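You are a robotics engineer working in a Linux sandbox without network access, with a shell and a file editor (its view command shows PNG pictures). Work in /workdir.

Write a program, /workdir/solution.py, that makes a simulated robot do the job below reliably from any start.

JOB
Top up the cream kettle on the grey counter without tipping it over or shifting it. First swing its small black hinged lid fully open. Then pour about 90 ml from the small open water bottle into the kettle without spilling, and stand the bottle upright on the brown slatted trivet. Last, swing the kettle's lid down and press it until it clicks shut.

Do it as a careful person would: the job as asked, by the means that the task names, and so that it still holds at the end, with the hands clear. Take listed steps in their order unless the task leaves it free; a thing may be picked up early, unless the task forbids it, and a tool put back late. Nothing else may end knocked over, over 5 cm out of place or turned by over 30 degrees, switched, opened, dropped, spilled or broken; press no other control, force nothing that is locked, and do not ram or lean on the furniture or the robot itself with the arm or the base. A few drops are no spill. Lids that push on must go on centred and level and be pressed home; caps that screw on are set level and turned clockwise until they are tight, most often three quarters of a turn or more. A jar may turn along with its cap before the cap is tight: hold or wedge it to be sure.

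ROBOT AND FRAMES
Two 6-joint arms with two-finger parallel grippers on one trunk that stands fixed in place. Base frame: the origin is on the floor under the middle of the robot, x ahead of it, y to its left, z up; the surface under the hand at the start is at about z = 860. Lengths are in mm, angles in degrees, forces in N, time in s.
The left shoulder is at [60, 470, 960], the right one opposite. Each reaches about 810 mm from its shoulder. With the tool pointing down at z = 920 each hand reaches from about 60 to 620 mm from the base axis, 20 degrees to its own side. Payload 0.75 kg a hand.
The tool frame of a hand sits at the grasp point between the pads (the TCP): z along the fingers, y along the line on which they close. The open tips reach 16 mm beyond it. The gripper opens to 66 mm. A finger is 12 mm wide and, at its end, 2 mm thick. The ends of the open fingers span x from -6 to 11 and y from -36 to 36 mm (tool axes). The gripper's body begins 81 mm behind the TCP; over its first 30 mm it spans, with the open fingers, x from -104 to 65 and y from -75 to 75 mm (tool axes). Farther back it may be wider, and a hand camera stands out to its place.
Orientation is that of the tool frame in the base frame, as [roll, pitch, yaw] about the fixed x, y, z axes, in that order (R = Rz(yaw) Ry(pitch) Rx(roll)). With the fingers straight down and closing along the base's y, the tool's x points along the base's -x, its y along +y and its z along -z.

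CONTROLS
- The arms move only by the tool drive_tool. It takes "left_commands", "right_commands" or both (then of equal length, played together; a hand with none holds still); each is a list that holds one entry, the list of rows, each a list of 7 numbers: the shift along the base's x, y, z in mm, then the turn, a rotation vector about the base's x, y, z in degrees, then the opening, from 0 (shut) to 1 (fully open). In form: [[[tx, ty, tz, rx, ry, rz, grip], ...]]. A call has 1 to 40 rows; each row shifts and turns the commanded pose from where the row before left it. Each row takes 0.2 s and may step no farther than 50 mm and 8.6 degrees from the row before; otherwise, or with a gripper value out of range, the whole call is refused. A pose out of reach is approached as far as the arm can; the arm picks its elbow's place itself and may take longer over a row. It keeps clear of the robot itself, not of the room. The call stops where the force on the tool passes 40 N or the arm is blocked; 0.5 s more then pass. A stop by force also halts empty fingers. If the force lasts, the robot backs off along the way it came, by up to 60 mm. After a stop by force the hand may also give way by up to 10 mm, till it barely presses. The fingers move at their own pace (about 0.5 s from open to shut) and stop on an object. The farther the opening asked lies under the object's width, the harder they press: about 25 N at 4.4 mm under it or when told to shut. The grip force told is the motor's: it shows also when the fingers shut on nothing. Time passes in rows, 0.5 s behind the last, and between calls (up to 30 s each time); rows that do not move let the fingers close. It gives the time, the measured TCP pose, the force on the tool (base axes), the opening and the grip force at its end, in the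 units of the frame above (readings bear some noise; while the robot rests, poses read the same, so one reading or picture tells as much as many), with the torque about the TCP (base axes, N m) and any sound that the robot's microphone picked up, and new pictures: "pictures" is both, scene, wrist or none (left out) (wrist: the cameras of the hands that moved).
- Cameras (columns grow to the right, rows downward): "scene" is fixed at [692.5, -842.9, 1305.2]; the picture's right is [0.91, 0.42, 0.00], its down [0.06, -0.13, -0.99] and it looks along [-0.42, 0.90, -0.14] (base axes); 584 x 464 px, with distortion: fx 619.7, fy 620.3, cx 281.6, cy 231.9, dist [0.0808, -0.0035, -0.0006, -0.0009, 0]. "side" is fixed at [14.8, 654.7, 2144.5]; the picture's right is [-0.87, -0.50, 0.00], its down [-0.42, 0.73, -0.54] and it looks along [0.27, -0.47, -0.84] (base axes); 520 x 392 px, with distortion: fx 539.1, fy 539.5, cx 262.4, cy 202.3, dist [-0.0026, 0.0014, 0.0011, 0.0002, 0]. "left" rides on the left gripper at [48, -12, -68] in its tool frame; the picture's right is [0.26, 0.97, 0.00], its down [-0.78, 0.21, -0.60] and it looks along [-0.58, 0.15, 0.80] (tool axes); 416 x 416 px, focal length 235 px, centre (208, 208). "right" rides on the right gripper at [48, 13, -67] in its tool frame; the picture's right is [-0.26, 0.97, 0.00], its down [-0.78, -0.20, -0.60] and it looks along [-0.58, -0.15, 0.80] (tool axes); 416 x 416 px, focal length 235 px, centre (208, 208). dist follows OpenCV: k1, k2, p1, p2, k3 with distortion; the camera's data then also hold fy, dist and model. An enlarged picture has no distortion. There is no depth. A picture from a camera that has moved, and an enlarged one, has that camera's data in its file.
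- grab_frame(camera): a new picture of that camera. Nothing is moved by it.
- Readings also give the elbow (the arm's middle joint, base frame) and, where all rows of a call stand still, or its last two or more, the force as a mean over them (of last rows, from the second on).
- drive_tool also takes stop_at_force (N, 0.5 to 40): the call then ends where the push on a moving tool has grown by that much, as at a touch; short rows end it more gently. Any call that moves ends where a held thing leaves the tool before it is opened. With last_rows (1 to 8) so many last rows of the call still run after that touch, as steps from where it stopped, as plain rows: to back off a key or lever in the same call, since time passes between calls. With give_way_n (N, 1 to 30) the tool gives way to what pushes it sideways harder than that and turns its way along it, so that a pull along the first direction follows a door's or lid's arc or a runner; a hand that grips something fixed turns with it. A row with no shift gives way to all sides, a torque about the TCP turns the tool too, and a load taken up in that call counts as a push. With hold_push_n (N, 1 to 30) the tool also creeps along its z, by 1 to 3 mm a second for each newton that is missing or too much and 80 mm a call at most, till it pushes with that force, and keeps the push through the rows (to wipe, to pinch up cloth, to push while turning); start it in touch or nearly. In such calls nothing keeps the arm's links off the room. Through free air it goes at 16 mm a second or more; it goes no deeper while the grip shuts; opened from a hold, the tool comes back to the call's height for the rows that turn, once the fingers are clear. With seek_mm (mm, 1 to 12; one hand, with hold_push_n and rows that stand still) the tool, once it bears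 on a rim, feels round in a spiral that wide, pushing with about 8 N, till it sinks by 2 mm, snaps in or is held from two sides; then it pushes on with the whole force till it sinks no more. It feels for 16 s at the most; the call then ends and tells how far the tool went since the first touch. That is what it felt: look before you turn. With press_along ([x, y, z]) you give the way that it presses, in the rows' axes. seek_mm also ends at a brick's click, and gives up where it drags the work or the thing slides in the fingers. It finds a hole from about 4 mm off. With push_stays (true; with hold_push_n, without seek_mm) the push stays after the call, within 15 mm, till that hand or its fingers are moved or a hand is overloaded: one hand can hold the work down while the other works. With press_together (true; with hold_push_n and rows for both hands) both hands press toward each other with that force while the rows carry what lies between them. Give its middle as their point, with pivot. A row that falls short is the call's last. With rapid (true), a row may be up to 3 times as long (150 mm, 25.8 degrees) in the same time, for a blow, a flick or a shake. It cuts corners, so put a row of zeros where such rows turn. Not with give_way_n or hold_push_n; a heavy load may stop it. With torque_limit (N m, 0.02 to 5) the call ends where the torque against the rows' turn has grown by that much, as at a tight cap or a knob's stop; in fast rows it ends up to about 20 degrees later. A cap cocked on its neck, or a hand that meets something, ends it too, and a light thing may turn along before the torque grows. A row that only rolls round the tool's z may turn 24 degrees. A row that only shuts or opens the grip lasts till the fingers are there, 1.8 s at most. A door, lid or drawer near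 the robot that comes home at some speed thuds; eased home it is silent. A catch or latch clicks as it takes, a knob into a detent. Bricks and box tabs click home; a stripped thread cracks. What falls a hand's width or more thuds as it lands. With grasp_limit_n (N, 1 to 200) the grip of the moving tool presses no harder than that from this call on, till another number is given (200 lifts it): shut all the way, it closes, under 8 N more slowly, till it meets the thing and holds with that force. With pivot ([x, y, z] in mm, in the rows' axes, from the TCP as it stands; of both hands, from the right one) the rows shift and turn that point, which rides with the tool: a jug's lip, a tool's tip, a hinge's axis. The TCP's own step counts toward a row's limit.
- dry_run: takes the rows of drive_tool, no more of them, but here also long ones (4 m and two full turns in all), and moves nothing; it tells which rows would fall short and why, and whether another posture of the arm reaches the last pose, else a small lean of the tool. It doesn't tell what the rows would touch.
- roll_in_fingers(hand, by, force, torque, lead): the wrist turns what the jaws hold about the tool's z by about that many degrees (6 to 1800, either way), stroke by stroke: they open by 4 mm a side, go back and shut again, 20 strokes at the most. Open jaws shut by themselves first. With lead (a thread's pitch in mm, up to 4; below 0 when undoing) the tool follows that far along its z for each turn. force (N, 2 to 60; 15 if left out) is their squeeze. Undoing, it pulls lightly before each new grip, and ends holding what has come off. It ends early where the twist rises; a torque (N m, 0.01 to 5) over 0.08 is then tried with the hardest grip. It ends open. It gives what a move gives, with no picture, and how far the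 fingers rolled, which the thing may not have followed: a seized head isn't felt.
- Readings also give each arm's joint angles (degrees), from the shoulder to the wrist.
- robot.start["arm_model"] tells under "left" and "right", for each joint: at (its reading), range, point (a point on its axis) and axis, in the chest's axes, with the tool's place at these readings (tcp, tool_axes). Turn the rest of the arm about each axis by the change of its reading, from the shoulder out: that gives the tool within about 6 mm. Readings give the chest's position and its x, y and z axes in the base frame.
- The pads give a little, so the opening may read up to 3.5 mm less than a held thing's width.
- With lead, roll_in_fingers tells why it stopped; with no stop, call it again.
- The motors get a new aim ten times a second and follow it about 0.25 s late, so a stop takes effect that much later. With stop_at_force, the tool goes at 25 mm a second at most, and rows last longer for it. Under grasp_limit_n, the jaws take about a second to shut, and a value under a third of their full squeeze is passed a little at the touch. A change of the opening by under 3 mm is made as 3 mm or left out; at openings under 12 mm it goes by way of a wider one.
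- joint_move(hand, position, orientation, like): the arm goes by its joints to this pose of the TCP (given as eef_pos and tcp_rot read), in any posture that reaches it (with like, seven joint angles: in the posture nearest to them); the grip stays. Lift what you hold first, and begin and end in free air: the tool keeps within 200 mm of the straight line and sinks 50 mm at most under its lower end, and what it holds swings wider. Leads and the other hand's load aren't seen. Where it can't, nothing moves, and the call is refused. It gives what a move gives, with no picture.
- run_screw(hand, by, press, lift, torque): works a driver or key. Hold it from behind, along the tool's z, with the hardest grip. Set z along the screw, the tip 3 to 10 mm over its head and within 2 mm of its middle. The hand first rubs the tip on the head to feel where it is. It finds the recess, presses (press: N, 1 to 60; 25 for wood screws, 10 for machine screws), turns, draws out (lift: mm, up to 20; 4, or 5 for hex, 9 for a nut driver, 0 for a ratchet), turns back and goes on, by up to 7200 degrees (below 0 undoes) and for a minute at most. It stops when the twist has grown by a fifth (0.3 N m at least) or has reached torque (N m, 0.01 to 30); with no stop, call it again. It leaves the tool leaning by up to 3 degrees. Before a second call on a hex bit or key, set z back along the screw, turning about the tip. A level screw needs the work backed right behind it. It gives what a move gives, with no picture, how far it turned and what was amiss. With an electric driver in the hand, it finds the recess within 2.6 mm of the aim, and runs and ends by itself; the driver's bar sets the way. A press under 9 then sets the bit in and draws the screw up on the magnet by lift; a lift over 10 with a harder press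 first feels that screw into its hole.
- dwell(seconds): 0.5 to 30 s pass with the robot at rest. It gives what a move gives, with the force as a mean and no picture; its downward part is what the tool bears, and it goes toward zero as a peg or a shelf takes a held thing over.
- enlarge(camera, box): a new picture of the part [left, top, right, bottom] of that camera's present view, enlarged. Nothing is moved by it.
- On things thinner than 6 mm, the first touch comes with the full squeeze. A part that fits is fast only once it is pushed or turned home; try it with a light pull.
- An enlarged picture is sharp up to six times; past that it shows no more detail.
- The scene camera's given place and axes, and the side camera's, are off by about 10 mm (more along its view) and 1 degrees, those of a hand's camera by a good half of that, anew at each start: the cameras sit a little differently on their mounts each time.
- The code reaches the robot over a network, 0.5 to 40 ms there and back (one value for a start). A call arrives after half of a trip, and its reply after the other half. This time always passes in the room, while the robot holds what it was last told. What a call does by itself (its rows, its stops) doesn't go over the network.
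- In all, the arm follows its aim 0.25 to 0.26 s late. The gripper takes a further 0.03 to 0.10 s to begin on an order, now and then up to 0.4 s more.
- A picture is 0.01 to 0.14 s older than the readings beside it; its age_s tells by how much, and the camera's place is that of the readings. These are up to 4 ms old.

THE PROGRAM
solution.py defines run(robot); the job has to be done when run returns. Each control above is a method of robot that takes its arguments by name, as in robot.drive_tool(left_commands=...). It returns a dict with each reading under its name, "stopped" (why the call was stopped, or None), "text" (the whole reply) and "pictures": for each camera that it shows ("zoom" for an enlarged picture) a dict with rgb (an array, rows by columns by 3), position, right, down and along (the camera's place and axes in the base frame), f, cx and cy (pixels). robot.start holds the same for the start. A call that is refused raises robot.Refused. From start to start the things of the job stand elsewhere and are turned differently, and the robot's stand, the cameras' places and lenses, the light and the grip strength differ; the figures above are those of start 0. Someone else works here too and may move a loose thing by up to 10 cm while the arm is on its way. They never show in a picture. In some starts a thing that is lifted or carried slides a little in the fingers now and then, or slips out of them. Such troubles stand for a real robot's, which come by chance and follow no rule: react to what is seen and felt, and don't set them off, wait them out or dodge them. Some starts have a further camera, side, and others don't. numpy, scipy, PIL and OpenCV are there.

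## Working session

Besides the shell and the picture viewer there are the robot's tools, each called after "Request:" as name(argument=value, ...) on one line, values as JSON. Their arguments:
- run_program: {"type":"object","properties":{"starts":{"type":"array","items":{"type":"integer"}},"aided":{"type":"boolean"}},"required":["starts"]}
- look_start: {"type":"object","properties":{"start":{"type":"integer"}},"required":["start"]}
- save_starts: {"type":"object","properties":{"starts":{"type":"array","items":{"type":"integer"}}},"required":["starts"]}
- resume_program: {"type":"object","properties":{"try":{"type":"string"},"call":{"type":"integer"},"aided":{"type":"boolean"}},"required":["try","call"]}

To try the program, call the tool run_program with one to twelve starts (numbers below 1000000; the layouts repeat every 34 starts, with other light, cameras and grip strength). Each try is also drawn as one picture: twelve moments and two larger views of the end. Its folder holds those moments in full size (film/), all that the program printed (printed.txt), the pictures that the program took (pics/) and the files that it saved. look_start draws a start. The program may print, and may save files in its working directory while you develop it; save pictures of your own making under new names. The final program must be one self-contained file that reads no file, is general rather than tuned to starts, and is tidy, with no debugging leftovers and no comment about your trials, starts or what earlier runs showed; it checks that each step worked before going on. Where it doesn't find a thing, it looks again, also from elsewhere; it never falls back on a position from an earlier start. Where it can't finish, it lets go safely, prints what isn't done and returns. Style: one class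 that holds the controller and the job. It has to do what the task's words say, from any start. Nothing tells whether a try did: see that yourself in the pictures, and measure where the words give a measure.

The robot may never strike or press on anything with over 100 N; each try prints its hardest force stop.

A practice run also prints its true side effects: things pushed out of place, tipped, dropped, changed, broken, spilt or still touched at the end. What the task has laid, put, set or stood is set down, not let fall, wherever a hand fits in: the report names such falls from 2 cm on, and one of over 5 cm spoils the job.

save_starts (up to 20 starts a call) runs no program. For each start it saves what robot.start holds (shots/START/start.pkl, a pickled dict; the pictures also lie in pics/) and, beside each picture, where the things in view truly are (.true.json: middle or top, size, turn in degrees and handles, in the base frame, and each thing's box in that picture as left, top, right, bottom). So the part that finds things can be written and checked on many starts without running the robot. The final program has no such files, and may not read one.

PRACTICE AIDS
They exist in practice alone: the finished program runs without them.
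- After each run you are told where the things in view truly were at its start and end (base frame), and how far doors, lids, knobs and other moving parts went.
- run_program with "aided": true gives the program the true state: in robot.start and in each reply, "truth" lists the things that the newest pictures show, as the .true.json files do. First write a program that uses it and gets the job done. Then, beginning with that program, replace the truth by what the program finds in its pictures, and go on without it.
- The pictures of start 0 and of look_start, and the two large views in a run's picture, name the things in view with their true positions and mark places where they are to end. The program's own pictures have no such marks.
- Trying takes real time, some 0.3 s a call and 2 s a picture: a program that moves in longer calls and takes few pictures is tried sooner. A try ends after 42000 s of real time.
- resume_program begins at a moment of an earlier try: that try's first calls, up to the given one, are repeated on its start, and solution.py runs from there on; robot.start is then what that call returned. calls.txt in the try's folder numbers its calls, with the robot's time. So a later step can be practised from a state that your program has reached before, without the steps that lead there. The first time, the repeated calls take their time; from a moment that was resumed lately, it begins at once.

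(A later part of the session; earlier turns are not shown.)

```bash
cd /workdir; cat src/40_see.py src/45_find.py
```

```text
    # ------------------------------------------------------------ seeing and calibrating

    def camera_pose(self, hand, q, load, values):
        """The camera's axes and place for motor angles q, under calibration values (..., 14)."""
        yielding = np.concatenate([0 * values[..., :1], values[..., 6:11]], -1) * load
        p, R = forward(self.shoulder[hand], q + values[..., :6] + yielding)[:2]
        axes, eye = self.mount[hand]
        skew, tips = from_rotvec(values[..., 11:]), vec(PAD_X, 0, 10)
        return R @ skew @ axes, p + apply(R, tips + apply(skew, eye - tips))

    def make_view(self, hand, picture):
        q = self.motor_angles(hand)
        view = {"hand": hand, "q": q, "load": gravity_load(q, self.payload(hand)), "picture": picture, "rgb": picture["rgb"],
                "f": picture["f"], "centre": vec(picture["cx"], picture["cy"]), "images": feature_images(picture["rgb"]),
                "blurred": {}, "free": np.ones(picture["rgb"].shape[:2], np.float32)}
        axes, eye = self.mount[hand]
        y = self.reading[hand + "_opening"] / 2
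        for side in (1, -1):
            corners = np.array([(x, side * (y + out), z) for x, out, z in (
                (-4, -1.5, 18), (9.5, -1.5, 18), (9.5, 4, 18), (-25, 2, -45), (-25, 30, -45), (24, 2, -45), (24, 30, -45))])
            hull = cv2.convexHull(np.round(pixels(view, (corners - eye) @ axes)).astype(np.int32))
            cv2.fillConvexPoly(view["free"], hull, 0.0)
        return self.place_view(view)

    def place_view(self, view):
        hand = view["hand"]
        view["axes"], view["eye"] = self.camera_pose(hand, view["q"], view["load"], self.calibration[hand])
        return view

    def snapshot(self, hand, target=None, radius=None):
        """A new view from a hand; with a target, enlarged to a ball of that radius round it."""
        if target is not None:
            size, f, centre = self.lens[hand]
            q = self.motor_angles(hand)
            axes, eye = self.camera_pose(hand, q, gravity_load(q, self.payload(hand)), self.calibration[hand])
            X = (target - eye) @ axes
            half = max(f * radius * np.linalg.norm(X) / max(X[2], 1.0) ** 2, size / 12)
            if half < 0.42 * size:
                middle = np.clip(X[:2] / X[2] * f + centre, half, size - half)
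                box = [int(round(v)) for v in np.r_[middle - half, middle + half]]
                return self.make_view(hand, self.call("enlarge", camera=hand, box=box)["pictures"]["zoom"])
        return self.make_view(hand, self.call("grab_frame", camera=hand)["pictures"][hand])

    def calibrate_mount(self, hand, pictures):
        """Finds where the camera truly sits on the hand from the open fingers in its pictures."""
        blend = dict(pictures[0], rgb=np.mean([picture["rgb"] for picture in pictures], 0))
        view = self.make_view(hand, blend)
        view["free"][:] = 1
        axes, eye = self.mount[hand]
        R, t = axes.T, -axes.T @ eye
        X, _, normal, kind = outline_in_view(view, finger_outline, R, t)
        steps = np.arange(-20, 21, 2)
        shifts = np.stack(grid(steps, steps, steps), -1)
        images = [cv2.GaussianBlur(image, (0, 0), 1.5) for image in view["images"]]
        score = np.tanh(edge_strength(images, pixels(view, X[:, None] + shifts), normal, kind, 3.0) / 30).mean(0)
        fit = fit_outline(view, finger_outline, R, t + shifts[score.argmax()], (6, 5, 4, 3, 2, 2), vec(0, 0, 10), (0.4, 8))
        if fit is None or fit["quality"] < 0.6:
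            return False
        self.mount[hand] = (fit["R"].T, -fit["R"].T @ fit["t"])
        return True

    def thing_model(self, thing):
        """Outline model and middle of the kettle or the bottle."""
        if thing == "kettle":
            return partial(kettle_outline, lid=self.lid), 160 * UP
        return bottle_outline, 130 * UP

    def match(self, view, thing, R, t, doubt, slack=3.0):
        """Fits a thing that is expected at the base-frame pose R, t, give or take doubt mm and slack degrees."""
        model, middle = self.thing_model(thing)
        R, t = view["axes"].T @ R, to_camera(view, t)
        centre = R @ middle + t
        scale = view["f"] / max(centre[2], 40.0)
        steps = np.linspace(-doubt, doubt, 2 * int(np.clip(doubt * scale / 2, 2, 12)) + 1)
        depths = steps[::len(steps) // 2] * 0.5 if centre[2] < 250 else [0.0]
        shifts = np.stack(grid(steps, steps, depths), -1) @ swing(UP, centre).T
        width = max((steps[1] - steps[0]) * scale, 2.0)
        wide = min(2.5 * width, 12.0)
        fits = [fit_outline(view, model, R, t + shift, (wide, wide, 0.7 * wide, 4, 3, 3, 2, 2), middle, (slack, max(doubt, 20)))
                for shift in (shifts[outline_scores(view, model, R, t, shifts, width).argmax()], 0)]
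        quality, support = (0.42, 42) if thing == "bottle" else (0.5, 22 if centre[2] < 200 else 40)
        return best_fit(fit for fit in fits if fit and fit["quality"] > quality and fit["support"] > support)

    def search(self, view, thing, low, high):
        """Looks for a standing thing all over a rectangle of the counter."""
        plain = partial(kettle_outline, lid=None, fittings=False) if thing == "kettle" else bottle_outline
        axes, found = view["axes"], []
        calibrated = sum(s["view"]["hand"] == view["hand"] for s in self.sightings) > 2
        steps, extra = np.arange(-30, 31, 5.0), 0 if calibrated else 60
        shifts = np.stack(grid(steps, steps, [0] if calibrated else [-36, -18, 0, 18, 36]), -1)
        for x, y in zip(*grid(*(np.arange(a - extra, b + extra + 30, 60) for a, b in zip(low, high)))):
            t = to_camera(view, vec(x, y, COUNTER_Z))
            scores = outline_scores(view, plain, axes.T, t, shifts @ axes, 7 * view["f"] / np.linalg.norm(t))
            found.append((scores.max(), axes.T, t + shifts[scores.argmax()] @ axes))
        fits = []
        for score, R, t in sorted(found, key=lambda entry: -entry[0])[:5]:
            rough = score > 1.5 and fit_outline(view, plain, R, t, (7, 7, 5, 4, 3), 130 * UP)
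            if rough:
                R, t = self.seen_pose(view, rough)
                for yaw in self.likely_yaws(view, R, t) if thing == "kettle" else [0.0]:
                    fit = self.match(view, thing, R @ turn(2, yaw), t, 5, 4.0)
                    if fit and (axes @ fit["R"])[2, 2] > 0.975 and abs(self.seen_pose(view, fit)[1][2] - COUNTER_Z) < 20 + extra:
                        fits.append(fit)
        return best_fit(fits)

    def likely_yaws(self, view, R, t):
        """The three turns about its axis that suit the picture best, for a kettle at the pose R, t."""
        model, yaws, t = self.thing_model("kettle")[0], np.arange(0, 360, 6.0), to_camera(view, t)
        scores = np.array([outline_scores(view, model, view["axes"].T @ R @ turn(2, yaw), t, np.zeros((1, 3)),
                                          4 * view["f"] / np.linalg.norm(t))[0] for yaw in yaws])
        peaks = (scores >= np.roll(scores, 1)) & (scores >= np.roll(scores, -1))
        return yaws[np.argsort(-scores * peaks)[:3]]

    def search_trivet(self, view):
        """Matches the trivet's slats to the counter as seen from above; returns a score and its place."""
        pixel = 3.0
        xs, ys = np.arange(100, 780, pixel), np.arange(-200, 700, pixel)
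        P = np.stack(grid(xs, ys, [COUNTER_Z + TRIVET_TOP]), -1).reshape(len(xs), len(ys), 3)
        X = to_camera(view, P)
        uv = pixels(view, X)
        free = in_picture(view, uv) & (X[..., 2] > 0)
        hidden = self.sight_gap(view["hand"], view["eye"], P[::4, ::4], loaded=True) < 8
        free &= ~np.kron(hidden, np.ones((4, 4), bool))[:len(xs), :len(ys)]
        if not free.any():
            return 0.0, None
        rgb = sample(np.asarray(view["rgb"], np.float32), uv)
        brown = (rgb[..., 0] - rgb[..., 2]) / (rgb[..., 0] + rgb[..., 2] + 30)
        brown = np.clip(brown - np.median(brown[free]), -0.05, 0.25).astype(np.float32) * free
        brown += self.random.normal(0, 0.01, brown.shape).astype(np.float32)
        best = (0.0, None)
        for yaw in np.arange(0, 180, 4.0):
            pattern = trivet_pattern(yaw, pixel)
            scores = cv2.matchTemplate(brown, pattern, cv2.TM_CCOEFF_NORMED)
            i, j = np.unravel_index(scores.argmax(), scores.shape)
            if scores[i, j] > best[0]:
                best = (scores[i, j], vec(xs[i + len(pattern) // 2], ys[j + len(pattern) // 2], yaw))
        return best

    @staticmethod
    def seen_pose(view, fit):
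        return view["axes"] @ fit["R"], view["axes"] @ fit["t"] + view["eye"]

    def sighting_error(self, sighting, values, place):
        """Seen less expected pose of a standing thing, for stacked calibration values and places."""
        view, fit = sighting["view"], sighting["fit"]
        axes, eye = self.camera_pose(view["hand"], view["q"], view["load"], values)
        R = transpose(axes) @ turn(2, place[:, 2])
        middle = apply(transpose(axes), np.c_[place[:, :2], np.full(len(place), sighting["base"])] + fit["middle"] - eye)
        twist = (np.radians(to_rotvec(fit["R"] @ transpose(R))) if sighting["thing"] == "kettle"
                 else np.cross(R[..., 2], fit["R"][:, 2]))
        return np.c_[twist, fit["R"] @ fit["middle"] + fit["t"] - middle]

    def new_place(self, thing, place):
        self.current[thing] = len(self.places)
        self.places.append(place)
        setattr(self, thing, place)

    def record(self, view, thing, fit, moved):
        """Adds a sighting of a standing thing, at a new place if it has moved, and adjusts all estimates."""
        if moved or thing not in self.current:
            R, t = self.seen_pose(view, fit)
            self.new_place(thing, np.r_[(R @ fit["middle"] + t)[:2], heading(R[:, 0]) if thing == "kettle" else 0.0])
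        centre = fit["R"] @ fit["middle"] + fit["t"]
        wobble = np.vstack([np.eye(3), np.cross(np.eye(3), centre + HAND_LENGTH * UP).T]) * math.radians(0.15)
        noise = wobble @ wobble.T + np.diag([math.radians(0.25) ** 2] * 3 + [0.7 ** 2] * 3)
        weight = np.linalg.inv(np.linalg.inv(fit["information"] + 1e-6 * np.eye(6)) + noise)
        self.sightings.append({"view": {key: view[key] for key in ("hand", "q", "load")}, "thing": thing, "fit": fit,
                               "weight": weight, "place": self.current[thing], "base": self.resting_pose(thing)[1][2]})
        self.adjust()
        self.place_view(view)

    def adjust(self):
        """Robust least squares over all sightings for both arms' calibration and the things' places."""
        spread = np.r_[0.8, 0.8, 1.0, 3.0, 2.0, 3.0, 0.08, 0.12, 0.5, 0.6, 1.5, 0.3, 0.3, 0.3]
        prior = np.r_[spread ** -2, spread ** -2, np.zeros(3 * len(self.places))]
        x = np.concatenate([self.calibration[hand] for hand in HANDS] + self.places)
        for round_ in range(6):
            H, g = np.diag(prior + 1e-4), -prior * x
            for sighting in self.sightings:
                columns = np.r_[14 * HANDS.index(sighting["view"]["hand"]) + np.arange(14),
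                                28 + 3 * sighting["place"] + np.arange(3)]
                trials = x[columns] + np.vstack([np.zeros(17), 1e-3 * np.eye(17)])
                errors = self.sighting_error(sighting, trials[:, :14], trials[:, 14:])
                J = (errors[1:] - errors[0]).T / 1e-3
                sighting["misfit"] = errors[0] @ sighting["weight"] @ errors[0]
                W = sighting["weight"] / (1 + sighting["misfit"] / (400 if round_ < 2 else 20))
                H[np.ix_(columns, columns)] += J.T @ W @ J
                g[columns] -= J.T @ W @ errors[0]
            x = x + np.linalg.solve(H, g)
        self.calibration = {hand: x[14 * i:14 * i + 14] for i, hand in enumerate(HANDS)}
        self.places = list(x[28:].reshape(-1, 3))
        for thing, index in self.current.items():
            setattr(self, thing, self.places[index])

    # ------------------------------------------------------------ finding the things

    def sight_gap(self, hand, eye, target, skip=(), loaded=False):
        """By how much the lines from a hand's camera to target miss the things and the other arm."""
        P = (target + 0 * eye)[..., None, :] + (eye - target)[..., None, :] * np.linspace(0.02, 0.9, 26)[:, None]
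        return np.minimum(self.obstacle_distance(P, skip + ("room",)), self.arm_distance(OTHER[hand], P, loaded)).min(-1)

    def look_at(self, hand, target, distances, elevations, skip=(), rolls=(-40, 0, 40), liking=None, novelty=1.0):
        """Takes a hand to a new place from which its camera sees target; liking rates the camera's places."""
        distance, elevation, azimuth, roll, branch = grid(distances, elevations, np.arange(0, 360, 12), rolls, (1, -1))
        along = -direction(azimuth, elevation)
        eye = target - distance[:, None] * along
        down = unit(UP - along * along[:, 2:])
        axes, offset = self.mount[hand]
        R = np.stack([np.cross(down, along), down, along], -1) @ turn(2, roll) @ turn(0, -12.0) @ axes.T
        q = self.solve(hand, eye - apply(R, offset), R, branch)
        good = (joint_room(q) > 4) & (np.abs(q[:, 4]) > 12) & (q[:, 2] > 45)
        q, eye = q[good], eye[good]
        if not len(q):
            return False
        merit = (np.minimum(self.sight_gap(hand, eye, target, skip), 60) + (liking(eye) if liking else 0)
                 - 0.04 * np.abs(q - self.angles(hand)).sum(1) - 0.2 * np.maximum(np.linalg.norm(eye - target, axis=1) - 450, 0))
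        if self.visited[hand]:
            weights = vec(1, 1, 1, 0.7, 1, 0.4)
            merit += novelty * 0.6 * np.minimum(cdist(q * weights, self.visited[hand] * weights).min(1), 80)
        order = np.argsort(-merit)[:250]
        for i in order[self.clearance(hand, q[order]) > 38][:3]:
            if self.travel(hand, q[i]):
                self.visited[hand].append(q[i])
                return True
        return False

    def sight(self, view, thing, doubt=15.0, reach=120.0):
        """Finds a standing thing where it was, or up to reach from there; returns its pose as seen."""
        place = getattr(self, thing)
        R, t = self.resting_pose(thing)
        fits = [self.match(view, thing, R, t, doubt)]
        if reach and not (fits[0] and fits[0]["quality"] > 0.7):
            fits.append(self.search(view, thing, place[:2] - reach, place[:2] + reach))
        fits = [fit for fit in fits if fit]
        if not fits:
            return None
        fit = max(fits, key=lambda fit: fit["support"] * fit["quality"] * (1.25 if fit is fits[0] else 1))
        R, seen = self.seen_pose(view, fit)
        self.record(view, thing, fit, np.linalg.norm((R @ fit["middle"] + seen - t)[:2]) > doubt + 5)
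        return self.seen_pose(view, fit)

    def locate(self, hand, thing):
        """Looks at a standing thing again, from elsewhere till it is found."""
        for attempt in range(5):
            if self.look_at(hand, self.standing(getattr(self, thing), 120)[1], (300, 380, 480, 600), (25, 40, 55), (thing,)):
                if self.sight(self.snapshot(hand), thing, reach=120 + 60 * attempt):
                    return
        raise Trouble(f"the {thing} is no longer to be seen")

    def scan(self, hand, targets):
        """Views of parts of the counter, from above."""
        for x, y in targets:
            if self.look_at(hand, vec(x, y, COUNTER_Z + 90), (420, 500), (42, 52, 62), rolls=(-15, 0, 15)):
                yield self.snapshot(hand)

    def find_kettle(self, hand):
        """Finds the kettle and calibrates the arm on it; its turn is the one that most views agree on."""
        for view in self.scan(hand, ((490, -150), (560, -250), (450, -50), (500, 100), (500, -150), (420, -280))):
            seen = [(view, self.search(view, "kettle", *WORK_AREA))]
            if not seen[0][1]:
                continue
            t = self.seen_pose(*seen[0])[1]
            for rolls in ((-50, 50), (150, 210), (-60, 0, 60), (130, 180, 230), (-50, 0, 50)):
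                if self.look_at(hand, np.r_[t[:2], COUNTER_Z + 150], (260, 330, 400), (25, 40, 55, 68), rolls=rolls):
                    view = self.snapshot(hand)
                    seen.append((view, self.search(view, "kettle", t[:2] - 30, t[:2] + 30)))
            seen = [(view, fit) for view, fit in seen if fit]
            yaws = np.array([heading(self.seen_pose(view, fit)[0][:, 0]) for view, fit in seen])
            agree = np.abs(wrap(yaws - yaws[:, None])) < 8
            chosen = agree[np.argmax(agree @ [fit["support"] for _, fit in seen])]
            if chosen.sum() >= 3:
                for i in np.flatnonzero(chosen):
                    self.record(seen[i][0], "kettle", seen[i][1], False)
                for i in np.flatnonzero(~chosen):
                    self.sight(self.place_view(seen[i][0]), "kettle", 25, 0)
                return
        raise Trouble("the kettle was not found")

    def calibrate_on(self, hand, thing, count):
        """More views of a thing whose place is known, to calibrate an arm."""
        target = self.standing(getattr(self, thing), 140)[1]
        for rolls in ((0,), (-60, 60), (150, 210), (-50, 0, 50), (130, 180, 230), (-50, 0, 50))[:count]:
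            if self.look_at(hand, target, (280, 360, 450, 560), (20, 32, 45, 60), (thing,), rolls):
                view = self.snapshot(hand)
                known = sum(s["view"]["hand"] == hand for s in self.sightings)
                self.sight(view, thing, 70 if known < 3 else 30, 40)

    def find_bottle(self, hand):
        for view in self.scan(hand, ((500, 150), (520, 0), (520, 330), (400, 100), (600, 150), (500, -120))):
            fit = self.search(view, "bottle", *WORK_AREA)
            if fit and fit["support"] > 60:
                R, t = self.seen_pose(view, fit)
                if self.look_at(hand, t + 130 * UP, (300, 360, 450, 560), (30, 42, 55), liking=lambda eye: -0.1 * np.linalg.norm(eye - t, axis=1)):
                    second = self.snapshot(hand, t + 110 * UP, 240)
                    again = self.match(second, "bottle", np.eye(3), np.r_[t[:2], COUNTER_Z], 25)
                    if again and again["quality"] > 0.6:
                        self.record(second, "bottle", again, True)
                        self.record(view, "bottle", fit, False)
                        return
        raise Trouble("the bottle was not found")

    def find_trivet(self, hand):
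        targets = ((400, 250), (400, 120), (360, 400), (480, 250), (450, 0))
        for x, y in ([self.trivet[:2]] * 2 if self.trivet is not None else []) + list(targets):
            if self.look_at(hand, vec(x, y, COUNTER_Z), (380, 460, 560, 660), (35, 48, 60, 72), rolls=(-25, 0, 25), novelty=0.4):
                view = self.snapshot(hand)
                score, place = self.search_trivet(view)
                if score > 0.55:
                    self.trivet, self.overview = place, self.overview or view
                    return
        raise Trouble("the trivet was not found")

    def survey(self):
        for hand in HANDS:
            pictures = [self.robot.start["pictures"][hand]]
            while not self.calibrate_mount(hand, pictures) and len(pictures) < 5:
                self.look_at(hand, vec(420, 0.6 * self.shoulder[hand][1], COUNTER_Z), (420,), (50, 70))
                pictures.append(self.snapshot(hand)["picture"])
        self.find_kettle("right")
        self.park("right")
        self.calibrate_on("left", "kettle", 4)
        self.find_bottle("left")
        self.find_trivet("left")
        self.calibrate_on("left", "bottle", 3)
        self.park("left")

    def close_in(self, hand, thing, grip, away, standoffs):
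        """Approaches a grip (point, tool axes, its hold on the point, wrist branch; in the thing's frame)
        and looks from each stand-off. Returns by how much the point lies off its estimate, or None, with
        the hand drawn back, if the thing isn't seen where it was."""
        point, axes, hold, branch = grip
        planned, shift = getattr(self, thing), 0.0

        def pose_at(distance):
            R, t = self.standing(getattr(self, thing))
            return R @ (point + distance * away - axes @ hold) + t + shift, R @ axes

        first = pose_at(standoffs[0])
        if not self.travel(hand, self.solve(hand, *first, branch), 20):
            return None
        for distance in standoffs:
            self.glide(hand, *pose_at(distance), within=2.0)
            seen = self.sight(self.snapshot(hand), thing, 22 if distance == standoffs[0] else 10, 0)
            change = getattr(self, thing) - planned
            if seen is None or np.linalg.norm(change[:2]) > 25 or abs(wrap(change[2])) > 12:
                self.retreat(hand, first[0])
                return None
            R, t = self.standing(getattr(self, thing))
            shift = seen[0] @ (point if thing == "kettle" else point[2] * UP) + seen[1] - R @ point - t
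        return shift
```

```bash
cd /workdir; cat src/50_lid.py src/70_job.py; cat dev/dbg.py dev/x7.py dev/x9.py
```

```text
    # ------------------------------------------------------------ the lid

    def feasible(self, q):
        """Whether paths of joint angles (..., steps, 6) keep off limits, wrist flips and a stretched arm."""
        with np.errstate(invalid="ignore"):
            return ((joint_room(q).min(-1) > 3) & (np.abs(q[..., 4]).min(-1) > 10) & (q[..., 2].min(-1) > 36)
                    & (np.abs(np.diff(q, axis=-2)).max((-1, -2)) < 45))

    @staticmethod
    def strain(q):
        """A cost for paths that stretch the arm or come near its limits."""
        return (np.interp(q[..., 2].min(-1), (36, 62, 80), (85, 14, 0)) + np.maximum(14 - joint_room(q).min(-1), 0)
                + np.maximum(20 - np.abs(q[..., 4]).min(-1), 0))

    def body_gap(self, hand, q, lid=None):
        """The least gap between the things and an arm at q, fingers apart."""
        centres, radii, body = self.spheres(hand, q, LID_GRIP_OPENING)
        return (self.obstacle_distance(centres[..., body:, :], lid=lid) - radii[body:]).min()

    def plan_lever(self, tried):
        R, t = self.standing(self.kettle)
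        plans = []
        for hand, azimuth, branch, standoff in product(HANDS, range(-180, 180, 5), (1, -1), (75, 45)):
            axes, hold, lever = lever_grip(azimuth)
            away = unit(UP - 40 / standoff * axes[:, 2])
            Rs = R @ turn(1, vec(0, 0, 0, 10)) @ axes
            q = self.solve(hand, (KNOB + vec(standoff, 30, -3, 5)[:, None] * away) @ R.T + t - apply(Rs, hold), Rs, branch)
            if self.feasible(q) and (gap := self.body_gap(hand, q)) > 2:
                cost = (self.strain(q) - lever - np.interp(gap, (2, 8, 20), (-10, 8, 20)) + 30 * math.sin(math.radians(azimuth)) ** 2 - 0.4 * standoff
                        + 0.15 * abs(q[2, 4]) + 15 * sum(h == hand and abs(wrap(a - azimuth)) < 15 for h, a in tried))
                plans.append((cost, hand, azimuth, (KNOB, axes, hold, branch), away, standoff))
        if not plans:
            raise Trouble("no hand can get at the lid's knob")
        return min(plans, key=lambda plan: plan[0])[1:]

    def pinch_knob(self, hand):
        return 11 < self.set_opening(hand, 0) < 28

    def leave_knob(self, hand, away, distance):
        self.relax(hand)
        self.set_opening(hand, LID_GRIP_OPENING)
        self.retreat(hand, self.pose(hand)[0] + distance * self.standing(self.kettle)[0] @ away)
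        self.set_opening(hand, FULL_OPENING)

    def unlatch(self, tried):
        """Prises the lid off its catch. A plain pull would tip the light kettle, so the fingers pinch the
        knob, bear on the lid behind it and lever it up."""
        hand, azimuth, grip, away, standoff = self.plan_lever(tried)
        tried.append((hand, azimuth))
        self.park(OTHER[hand])
        shift = self.close_in(hand, "kettle", grip, away, (standoff, 35))
        if shift is None:
            return hand
        (R, t), (_, axes, hold, _) = self.standing(self.kettle), grip
        p = R @ (KNOB - axes @ hold) + t + shift
        self.set_opening(hand, LID_GRIP_OPENING)
        self.glide(hand, p + 12 * UP, R @ axes, within=1.5)
        self.follow(hand, self.line(hand, p - 4 * UP, R @ axes, 4), 5, learn=False)
        if self.pinch_knob(hand):
            p, start = self.pose(hand)
            knob = first = p + start @ hold
            lowest = knob[2]
            for step in range(1, 13):
                turned = from_rotvec(1.2 * vec(step - 1, step)[:, None] * R[:, 1]) @ start
                before, q = self.solve(hand, np.r_[first[:2], knob[2]] - turned @ hold, turned)
                force = vec(-min(0.4 * step, 1.2), 0, np.interp(step, (4, 12), (-2, 2)))
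                if joint_room(q) < -4 or self.bear(hand, q, q - before, np.r_[R @ force, min(0.15 * step, 0.6) * R[:, 1]]):
                    break
                p, now = self.pose(hand)
                knob = p + now @ hold
                lowest = min(lowest, knob[2])
                if knob[2] > lowest + 3:
                    self.relax(hand)
                    self.glide(hand, p + 4 * UP, from_rotvec(2 * R[:, 1]) @ now)
                    break
        self.leave_knob(hand, away, standoff - 5)
        return hand

    def plan_pinch(self, start, end, tried):
        """A pinch on the knob that can take the lid from one angle to another. The pads stay square to
        the lid, and the tool may pivot about them on the way."""
        R, t = self.standing(self.kettle)
        s = np.linspace(0, 1, 9)
        angles = start + s * (end - start)
        azimuth, first, last, branch = grid(np.arange(0, 360, 10), np.arange(-80, 81, 10), np.arange(-80, 81, 10), (1, -1))
        axes, knob = knob_grip(angles, azimuth[:, None], first[:, None] + s * (last - first)[:, None])
        away = unit(0.5 * lid_pose(angles[::8])[0][..., 2] - axes[:, ::8, :, 2])
        steps = np.r_[0, 0, np.arange(9), 8]
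        P = (knob - apply(axes, KNOB_HOLD))[:, steps]
        P[:, :2] += vec(70, 35)[:, None] * away[:, :1]
        P[:, -1] += 40 * away[:, 1]
        plans = []
        for hand in HANDS:
            q = self.solve(hand, P @ R.T + t, R @ axes[:, steps], branch[:, None])
            cost = (self.strain(q) + 0.4 * np.maximum(np.maximum(np.abs(first), np.abs(last)) - 50, 0)
                    + 0.05 * np.abs(last - first) + 0.5 * np.clip(first, -10, 60)
                    + 0.02 * np.abs(np.diff(q, axis=1)).sum((1, 2)))
            for h, a in tried:
                cost += 15 * (h == hand) * (np.abs(wrap(azimuth - a)) < 25)
            good = np.flatnonzero(self.feasible(q))
            for i in good[np.argsort(cost[good])][:600]:
                if all(self.body_gap(hand, q[i, k], angles[steps[k]]) > 12
                       and self.clearance(hand, q[i, k], LID_GRIP_OPENING, skip=("lid", "arm")) > 5 for k in (2, 10, 0, 11, 4, 6, 8)):
                    way = knob_grip(np.linspace(start, end, 28), azimuth[i], np.linspace(first[i], last[i], 28))
                    plans.append((cost[i], hand, azimuth[i], partial(self.pinch_lid, hand, *way, branch[i], away[i], end)))
                    break
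        return plans

    def plan_hook(self, start, end, tried):
        R, t = self.standing(self.kettle)
        plans = []
        for hand, yaw, pitch, side, branch in product(HANDS, range(-32, 33, 8), (30, 36, 42), (1, -1), (1, -1)):
            angles, tips, axes, hold = hook_path(start, end, yaw, pitch, side)
            steps = np.r_[0, 0, np.arange(0, len(tips), 5), -1]
            back = np.r_[95, 50, np.zeros(len(steps) - 3), 55][:, None]
            P = tips[steps] - apply(axes[steps], hold + back * UP)
            q = self.solve(hand, P @ R.T + t, R @ axes[steps], branch)
            if self.feasible(q) and all(self.body_gap(hand, pose, angle) > 8 for pose, angle in zip(q, angles[steps])):
                cost = (HOOK_COST + self.strain(q) + 0.03 * yaw ** 2 + 0.3 * abs(pitch - 40) + 0.02 * np.abs(np.diff(q, axis=0)).sum()
                        + 15 * sum(h == hand and a == 360 + side for h, a in tried))
                plans.append((cost, hand, 360 + side, partial(self.hook_lid, hand, tips, axes, hold, branch)))
        return plans

    def pinch_lid(self, hand, axes, knob, branch, away, end):
        """Takes the lid by its knob along a way; down on its catch, it is pressed home as well."""
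        shift = self.close_in(hand, "kettle", (knob[0], axes[0], KNOB_HOLD, branch), away[0], (70, 35))
        if shift is None:
            return
        R, t = self.standing(self.kettle)
        P, axes = (knob - apply(axes, KNOB_HOLD)) @ R.T + t + shift, R @ axes
        self.set_opening(hand, LID_GRIP_OPENING)
        self.glide(hand, P[0] + 10 * R @ away[0], axes[0], within=1.5)
        self.glide(hand, P[0], axes[0], 5, within=1.5)
        path = self.solve(hand, P, axes)
        if joint_room(path).min() < -4 or not self.pinch_knob(hand):
            return self.leave_knob(hand, away[0], 65)
        self.work_along(hand, path[1:], 6)
        if end < LID_AJAR:
            self.press_home(hand)
        self.leave_knob(hand, away[1], 40)

    def hook_lid(self, hand, tips, axes, hold, branch):
        """Takes the lid by its front edge along a way."""
        shift = self.close_in(hand, "kettle", (tips[0], axes[0], hold, branch), -axes[0, :, 2], (95, 50))
        if shift is None:
            return
        R, t = self.standing(self.kettle)
        P, axes = (tips - apply(axes, hold)) @ R.T + t + shift, R @ axes
        path = self.solve(hand, P, axes)
        if joint_room(path).min() > -4:
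            self.set_opening(hand, HOOK_OPENING)
            self.glide(hand, P[0], axes[0], 8, within=1.0)
            self.work_along(hand, path[1:], 5)
        p, now = self.pose(hand)
        self.retreat(hand, p - 55 * now[:, 2])
        self.set_opening(hand, FULL_OPENING)

    def work_along(self, hand, path, speed):
        """Follows a path; after a stop it tries once more from where it has got to."""
        if self.follow(hand, path, speed, learn=False):
            self.follow(hand, path[np.abs(path - self.angles(hand)).max(1).argmin():], speed, learn=False)

    def swing_lid(self, end, tried):
        """Swings the lid to the angle end, by its knob or, where that is hard to reach, by its edge."""
        plans = self.plan_pinch(self.lid, end, tried) + (self.plan_hook(self.lid, end, tried) if abs(end - self.lid) > 45 else [])
        if not plans:
            raise Trouble("no hand can swing the lid")
        _, hand, manner, action = min(plans, key=lambda plan: plan[0])
        tried.append((hand, manner))
        self.park(OTHER[hand])
        action()
        return hand

    def press_home(self, hand):
        """Presses down on the pinched knob, harder step by step, till the catch clicks."""
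        level, R = self.pose(hand)
        for force in range(3, 28, 3):
            if "click" in self.heard:
                return
            p = np.r_[level[:2], self.pose(hand)[0][2]]
            before, q = self.solve(hand, p - vec(0, 1.5)[:, None] * UP, R)
            if self.bear(hand, q, q - before, vec(0, 0, -force, 0, 0, 0)):
                return

    def measure_lid(self, hand):
        """Reads the lid's angle from enlarged pictures taken from beside the hinge's axis."""
        self.lid, readings = None, []
        for attempt in range(5):
            R, t = self.standing(self.kettle)
            if self.look_at(hand, t + 190 * UP, (280, 350, 430), (14, 20), ("kettle",), novelty=0.2 + 0.3 * attempt,
                            liking=lambda eye: 30 * np.abs(unit(eye - t) @ R[:, 1]) - 10 * unit(eye - t) @ R[:, 0]):
                view = self.snapshot(hand, t + 140 * UP, 190)
                seen = self.sight(view, "kettle")
                if seen:
                    readings.append(lid_in_view(view, view["axes"].T @ seen[0], to_camera(view, seen[1])))
                    if readings[-1][0] > 0.6 and abs(readings[-1][1] - LID_AJAR / 2) > 0.7:
                        break
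        score, best = max(readings, default=(0, 0))
        if score < 0.25:
            raise Trouble("the lid can't be made out")
        scores, angles = np.array([reading for reading in readings if abs(reading[1] - best) < 10]).T
        return np.average(angles, weights=scores ** 2)

    def open_lid(self):
        levers, swings = [], []
        hand = "right"
        for _ in range(8):
            if self.lid == 0:
                hand = self.unlatch(levers)
            else:
                hand = self.swing_lid(LID_OPEN + 1 + len(swings), swings)
            angle = self.measure_lid(hand)
            self.lid = LID_OPEN if angle > 70 else LID_AJAR if angle > LID_AJAR / 2 else 0.0
            if self.lid == LID_OPEN:
                return self.park(hand)
        raise Trouble("the lid would not open")

    def close_lid(self):
        swings = []
        for _ in range(5):
            self.heard = ""
            hand = self.swing_lid(LID_AJAR - 1, swings)
            clicked = "click" in self.heard
            angle = self.measure_lid(hand)
            self.lid = LID_OPEN if angle > 70 else 0.0 if clicked or angle < LID_AJAR / 4 else LID_AJAR
            if self.lid == 0:
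                return self.park(hand)
        raise Trouble("the lid would not click shut")

    # ------------------------------------------------------------ the job

    def withdraw(self):
        """Stands the bottle down if it is held, and takes both hands away."""
        if self.held:
            hand = self.held[0]
            for foot in (self.standing(self.trivet, TRIVET_TOP)[1], self.standing(self.bottle)[1]):
                try:
                    self.put(foot)
                    break
                except Slipped:
                    self.let_go(hand)
                    break
                except Trouble:
                    continue
        for hand in HANDS:
            if not (self.held and self.held[0] == hand):
                self.set_opening(hand, FULL_OPENING)
                self.travel(hand, self.home[hand])

    def run(self):
        steps = ((self.survey, "finding the things"), (self.open_lid, "opening the lid"),
                 (self.top_up, "pouring and standing the bottle on the trivet"), (self.close_lid, "shutting the lid"))
        for index, (step, _) in enumerate(steps):
            try:
                step()
            except (Trouble, self.robot.Refused) as trouble:
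                print(f"Stopped: {trouble}. Not done: {'; '.join(name for _, name in steps[index:])}.")
                return self.withdraw()
        print(f"Done: about {POUR_ML - self.missing():.0f} ml poured, bottle on the trivet, lid shut.")


def run(robot):
    KettleJob(robot).run()


import pickle, sys, time, traceback
np.set_printoptions(suppress=True, linewidth=200, precision=1)
T0 = time.time()
class Dev(KettleJob):
    def __init__(self, robot):
        self.log = []; self.trace = []; self.txt = open('dev.txt', 'w'); self.ncall = 0; self.tag = ''
        super().__init__(robot)
        self.T = {}
        for t in robot.start.get('truth', []): self.T.setdefault(t['name'], t)
        self.K0 = None
    def say(self, *a): print('[%d %.0f %.0fm]' % (self.ncall, self.reading['t'], (time.time() - T0) / 60), *[('%.2f' % x if isinstance(x, (float, np.floating)) else x) for x in a], file=self.txt, flush=True)
    def call(self, name, **k):
        self.ncall += 1
        t0, s0 = time.time(), self.reading['t']
        try: r = super().call(name, **k)
        except self.robot.Refused as e:
            self.say('REFUSED', name, str(e)[:150]); raise
        if time.time() - t0 > 25: self.say('SLOW', name, 'wall %.0f sim %.1f' % (time.time() - t0, r.get('t', s0) - s0), 'tilt %.0f' % self.tilt() if self.held else '')
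        if r['stopped']: self.say('STOP', name, r['stopped'][:90])
        for l in r['text'].splitlines():
            if not l.startswith(('t:', 'left', 'right', 'chest', 'taken', 'stop')) and l.strip(): self.say('TEXT', l[:200]) if 'times;' not in l else 0
        for t in r.get('truth') or []: self.T[t['name']] = t
        return r
    def send(self, hand, commands, *a, **k):
        r = super().send(hand, commands, *a, **k)
        self.trace.append(dict(n=self.ncall, t=self.reading['t'], hand=hand, cmd=self.command[hand].copy(), q=self.motor_angles(hand), pose=self.pose(hand), F=self.reading[hand + '_wrist_force'], T=self.reading[hand + '_wrist_torque'], tag=self.tag, stopped=r, payload=self.payload(hand), op=self.reading[hand + '_opening']))
        return r
    def make_view(self, hand, picture):
        v = super().make_view(hand, picture)
        self.log.append(dict(n=self.ncall, t=self.reading['t'], pic=picture, view={k: x for k, x in v.items() if k not in ('images', 'free', 'rgb', 'blurred', 'picture')}, mount=self.mount[hand], op=self.reading[hand + '_opening'],
            T={k: self.T.get(k) for k in ('kettle', 'kettle lid', 'small water bottle', 'metal trivet')}, kettle=self.kettle, bottle=self.bottle, trivet=self.trivet, lid=self.lid, held=self.held, tag=self.tag, poses={h: self.pose(h) for h in HANDS}))
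        return v
    def true_places(self):
        T = self.T; g = lambda n, f: f(T[n]) if n in T else vec(0, 0, 0)
        return (g('kettle', lambda t: vec(*(np.array(t['centre'][:2]) - 28.5 * direction(t['yaw'])[:2]), t['yaw'])), g('small water bottle', lambda t: vec(*t['centre'][:2], 0)), g('metal trivet', lambda t: vec(*t['centre'][:2], t['yaw'])))
    def state(self, h):
        r = self.reading
        return 'F %s T %s op %.1f gf %.1f' % (r[h + '_wrist_force'], r[h + '_wrist_torque'], r[h + '_opening'], r[h + '_grip_force'])
    def truth(self):
        if 'kettle' not in self.T: return ''
        K = self.true_places()[0]
        if self.K0 is None: self.K0 = K
        return 'TRUE lid %.1f kshift %s tilt %.0f' % (self.T.get('kettle lid', {}).get('now', -9), K - self.K0, self.T['kettle']['tilt'])
    def save(self): pickle.dump(self.log, open('log.pkl', 'wb')); pickle.dump(self.trace, open('trace.pkl', 'wb'))
    def store(self):
        keys = ('command', 'mount', 'home', 'opening', 'lag_trim', 'calibration', 'sightings', 'places', 'visited', 'kettle', 'bottle', 'trivet', 'lid', 'held', 'K0', 'T', 'ncall', 'shoulder', 'lens', 'water', 'current', 'overview', 'tilts')
        pickle.dump({k: getattr(self, k) for k in keys}, open('state%d.pkl' % self.ncall, 'wb')); self.say('STORED', 't', self.reading['t'])
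    @classmethod
    def load(cls, robot, path):
        self = cls.__new__(cls); self.log = []; self.trace = []; self.txt = open('dev.txt', 'w'); self.tag = ''; self.heard = ''; self.water = []; self.tilts = []
        self.robot = robot; self.reading = dict(robot.start); self.random = np.random.default_rng(0)
        self.lens = {h: (416, 235.0, vec(208, 208)) for h in HANDS}
        self.__dict__.update(pickle.load(open(path, 'rb'))); return self
    def record(self, view, thing, fit, moved):
        R, t = self.seen_pose(view, fit); before = getattr(self, thing); super().record(view, thing, fit, moved)
        self.say(' rec', view['hand'][0], thing[0], 'q%.2f/%d' % (fit['quality'], fit['support']), 'mis %.0f' % self.sightings[-1]['misfit'], 'pre', '' if before is None else (R @ fit['middle'] + t - self.standing(before, fit['middle'][2])[1]).round(), ('err', getattr(self, thing) - self.true_places()[thing == 'bottle']) if self.T else getattr(self, thing), 'MOVED' * bool(moved))
def traced(name, show=lambda self, a, r: r):
    def f(self, *a, **k):
        old, self.tag = self.tag, name if name not in ('sight', 'look_at', 'travel', 'pinch_knob') else self.tag
        try: r = getattr(KettleJob, name)(self, *a, **k)
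        finally: self.tag = old
        s = show(self, a, r)
        if s is not None: self.say(name, *(s if isinstance(s, tuple) else (s,)))
        return r
    if hasattr(KettleJob, name): setattr(Dev, name, f)
traced('sight', lambda s, a, r: 'FAILED' if r is None else None)
traced('look_at', lambda s, a, r: None if r else 'FAILED')
traced('travel', lambda s, a, r: None if r else 'FAILED')
traced('search_trivet', lambda s, a, r: (r[0], r[1] if r[1] is None else r[1] - s.true_places()[2]))
traced('calibrate_mount', lambda s, a, r: None if r else 'FAILED')
traced('close_in', lambda s, a, r: 'NONE' if r is None else r)
traced('plan_lever', lambda s, a, r: r[:2])
traced('pinch_lid', lambda s, a, r: (a[0], s.state(a[0])))
traced('hook_lid', lambda s, a, r: (a[0], a[2][0][:, 2], a[3][1], a[4], s.state(a[0])))
traced('check_hold', lambda s, a, r: ('SLID to', s.grip_height(), slip(s)) if r else None)
traced('let_go', lambda s, a, r: None)
traced('pinch_knob', lambda s, a, r: s.state(a[0]))
traced('measure_lid', lambda s, a, r: (r, s.truth()))
traced('survey', lambda s, a, r: (s.calibration['left'][:6], s.calibration['right'][:6], s.truth()))
for n in ('unlatch', 'swing_lid', 'press_home'): traced(n, lambda s, a, r: None)
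traced('plan_stand', lambda s, a, r: None)
traced('plan_pour', lambda s, a, r: None)
def slip(s):
    if not s.held or 'small water bottle' not in s.T: return ''
    R, t = s.bottle_pose(); T = s.T['small water bottle']
    return 'true-est %s tilt %s/%.0f' % (np.array(T['centre']) - t - 104 * R[:, 2], T['tilt'], s.tilt())
traced('pick', lambda s, a, r: (r, a, s.state(a[0])))
traced('put', lambda s, a, r: s.bottle)
traced('carry', lambda s, a, r: None)
traced('measure_water', lambda s, a, r: (r, np.array(s.water), slip(s)))
traced('pour_helping', lambda s, a, r: (a[1], s.tilts[-1], 'az %d side %d' % (wrap(a[0][1] - s.kettle[2]), a[0][2])))
traced('plan_leg', lambda s, a, r: r)
traced('top_up', lambda s, a, r: ('POURED', s.water[0] - s.water[-1], s.T.get('small water bottle', {}).get('centre'), s.T.get('metal trivet', {}).get('centre')))

_agreed = agreed_level
def agreed_level(profiles):
    r = _agreed(profiles); p = profiles[-1]
    DEV[0].say('  level view %.2f (%.2f)' % (LEVELS[p.argmax()], p.max()), '' if r is None else '-> %.2f' % r); return r
DEV = []
_slide, _lidv = slide_in_view, lid_in_view
def slide_in_view(*a):
    r = _slide(*a)
    if r[0] < 0.75 or abs(r[1]) > 2.6: DEV[0].say('  slide view', *r)
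    return r
def lid_in_view(*a):
    r = _lidv(*a); DEV[0].say('  lid view', *r); return r
_load = Dev.load.__func__; _init = Dev.__init__
def load(cls, *a): DEV[:] = [_load(cls, *a)]; return DEV[0]
def init(self, robot): DEV[:] = [self]; _init(self, robot)
Dev.load = classmethod(load); Dev.__init__ = init
for _n in ('survey', 'open_lid', 'top_up'):
    def _f(self, _g=getattr(Dev, _n)):
        _g(self); self.store()
    setattr(Dev, _n, _f)
def run(robot):
    d = Dev(robot)
    try: d.run()
    except Exception: d.say(traceback.format_exc()[-900:]); print('CRASH')
    finally: d.save()
def run(robot):
    d = Dev(robot)
    try:
        d.survey(); d.store(); d.open_lid(); d.store(); d.close_lid()
    except Exception: d.say(traceback.format_exc()[-900:]); print('CRASH')
    finally: d.save()
```

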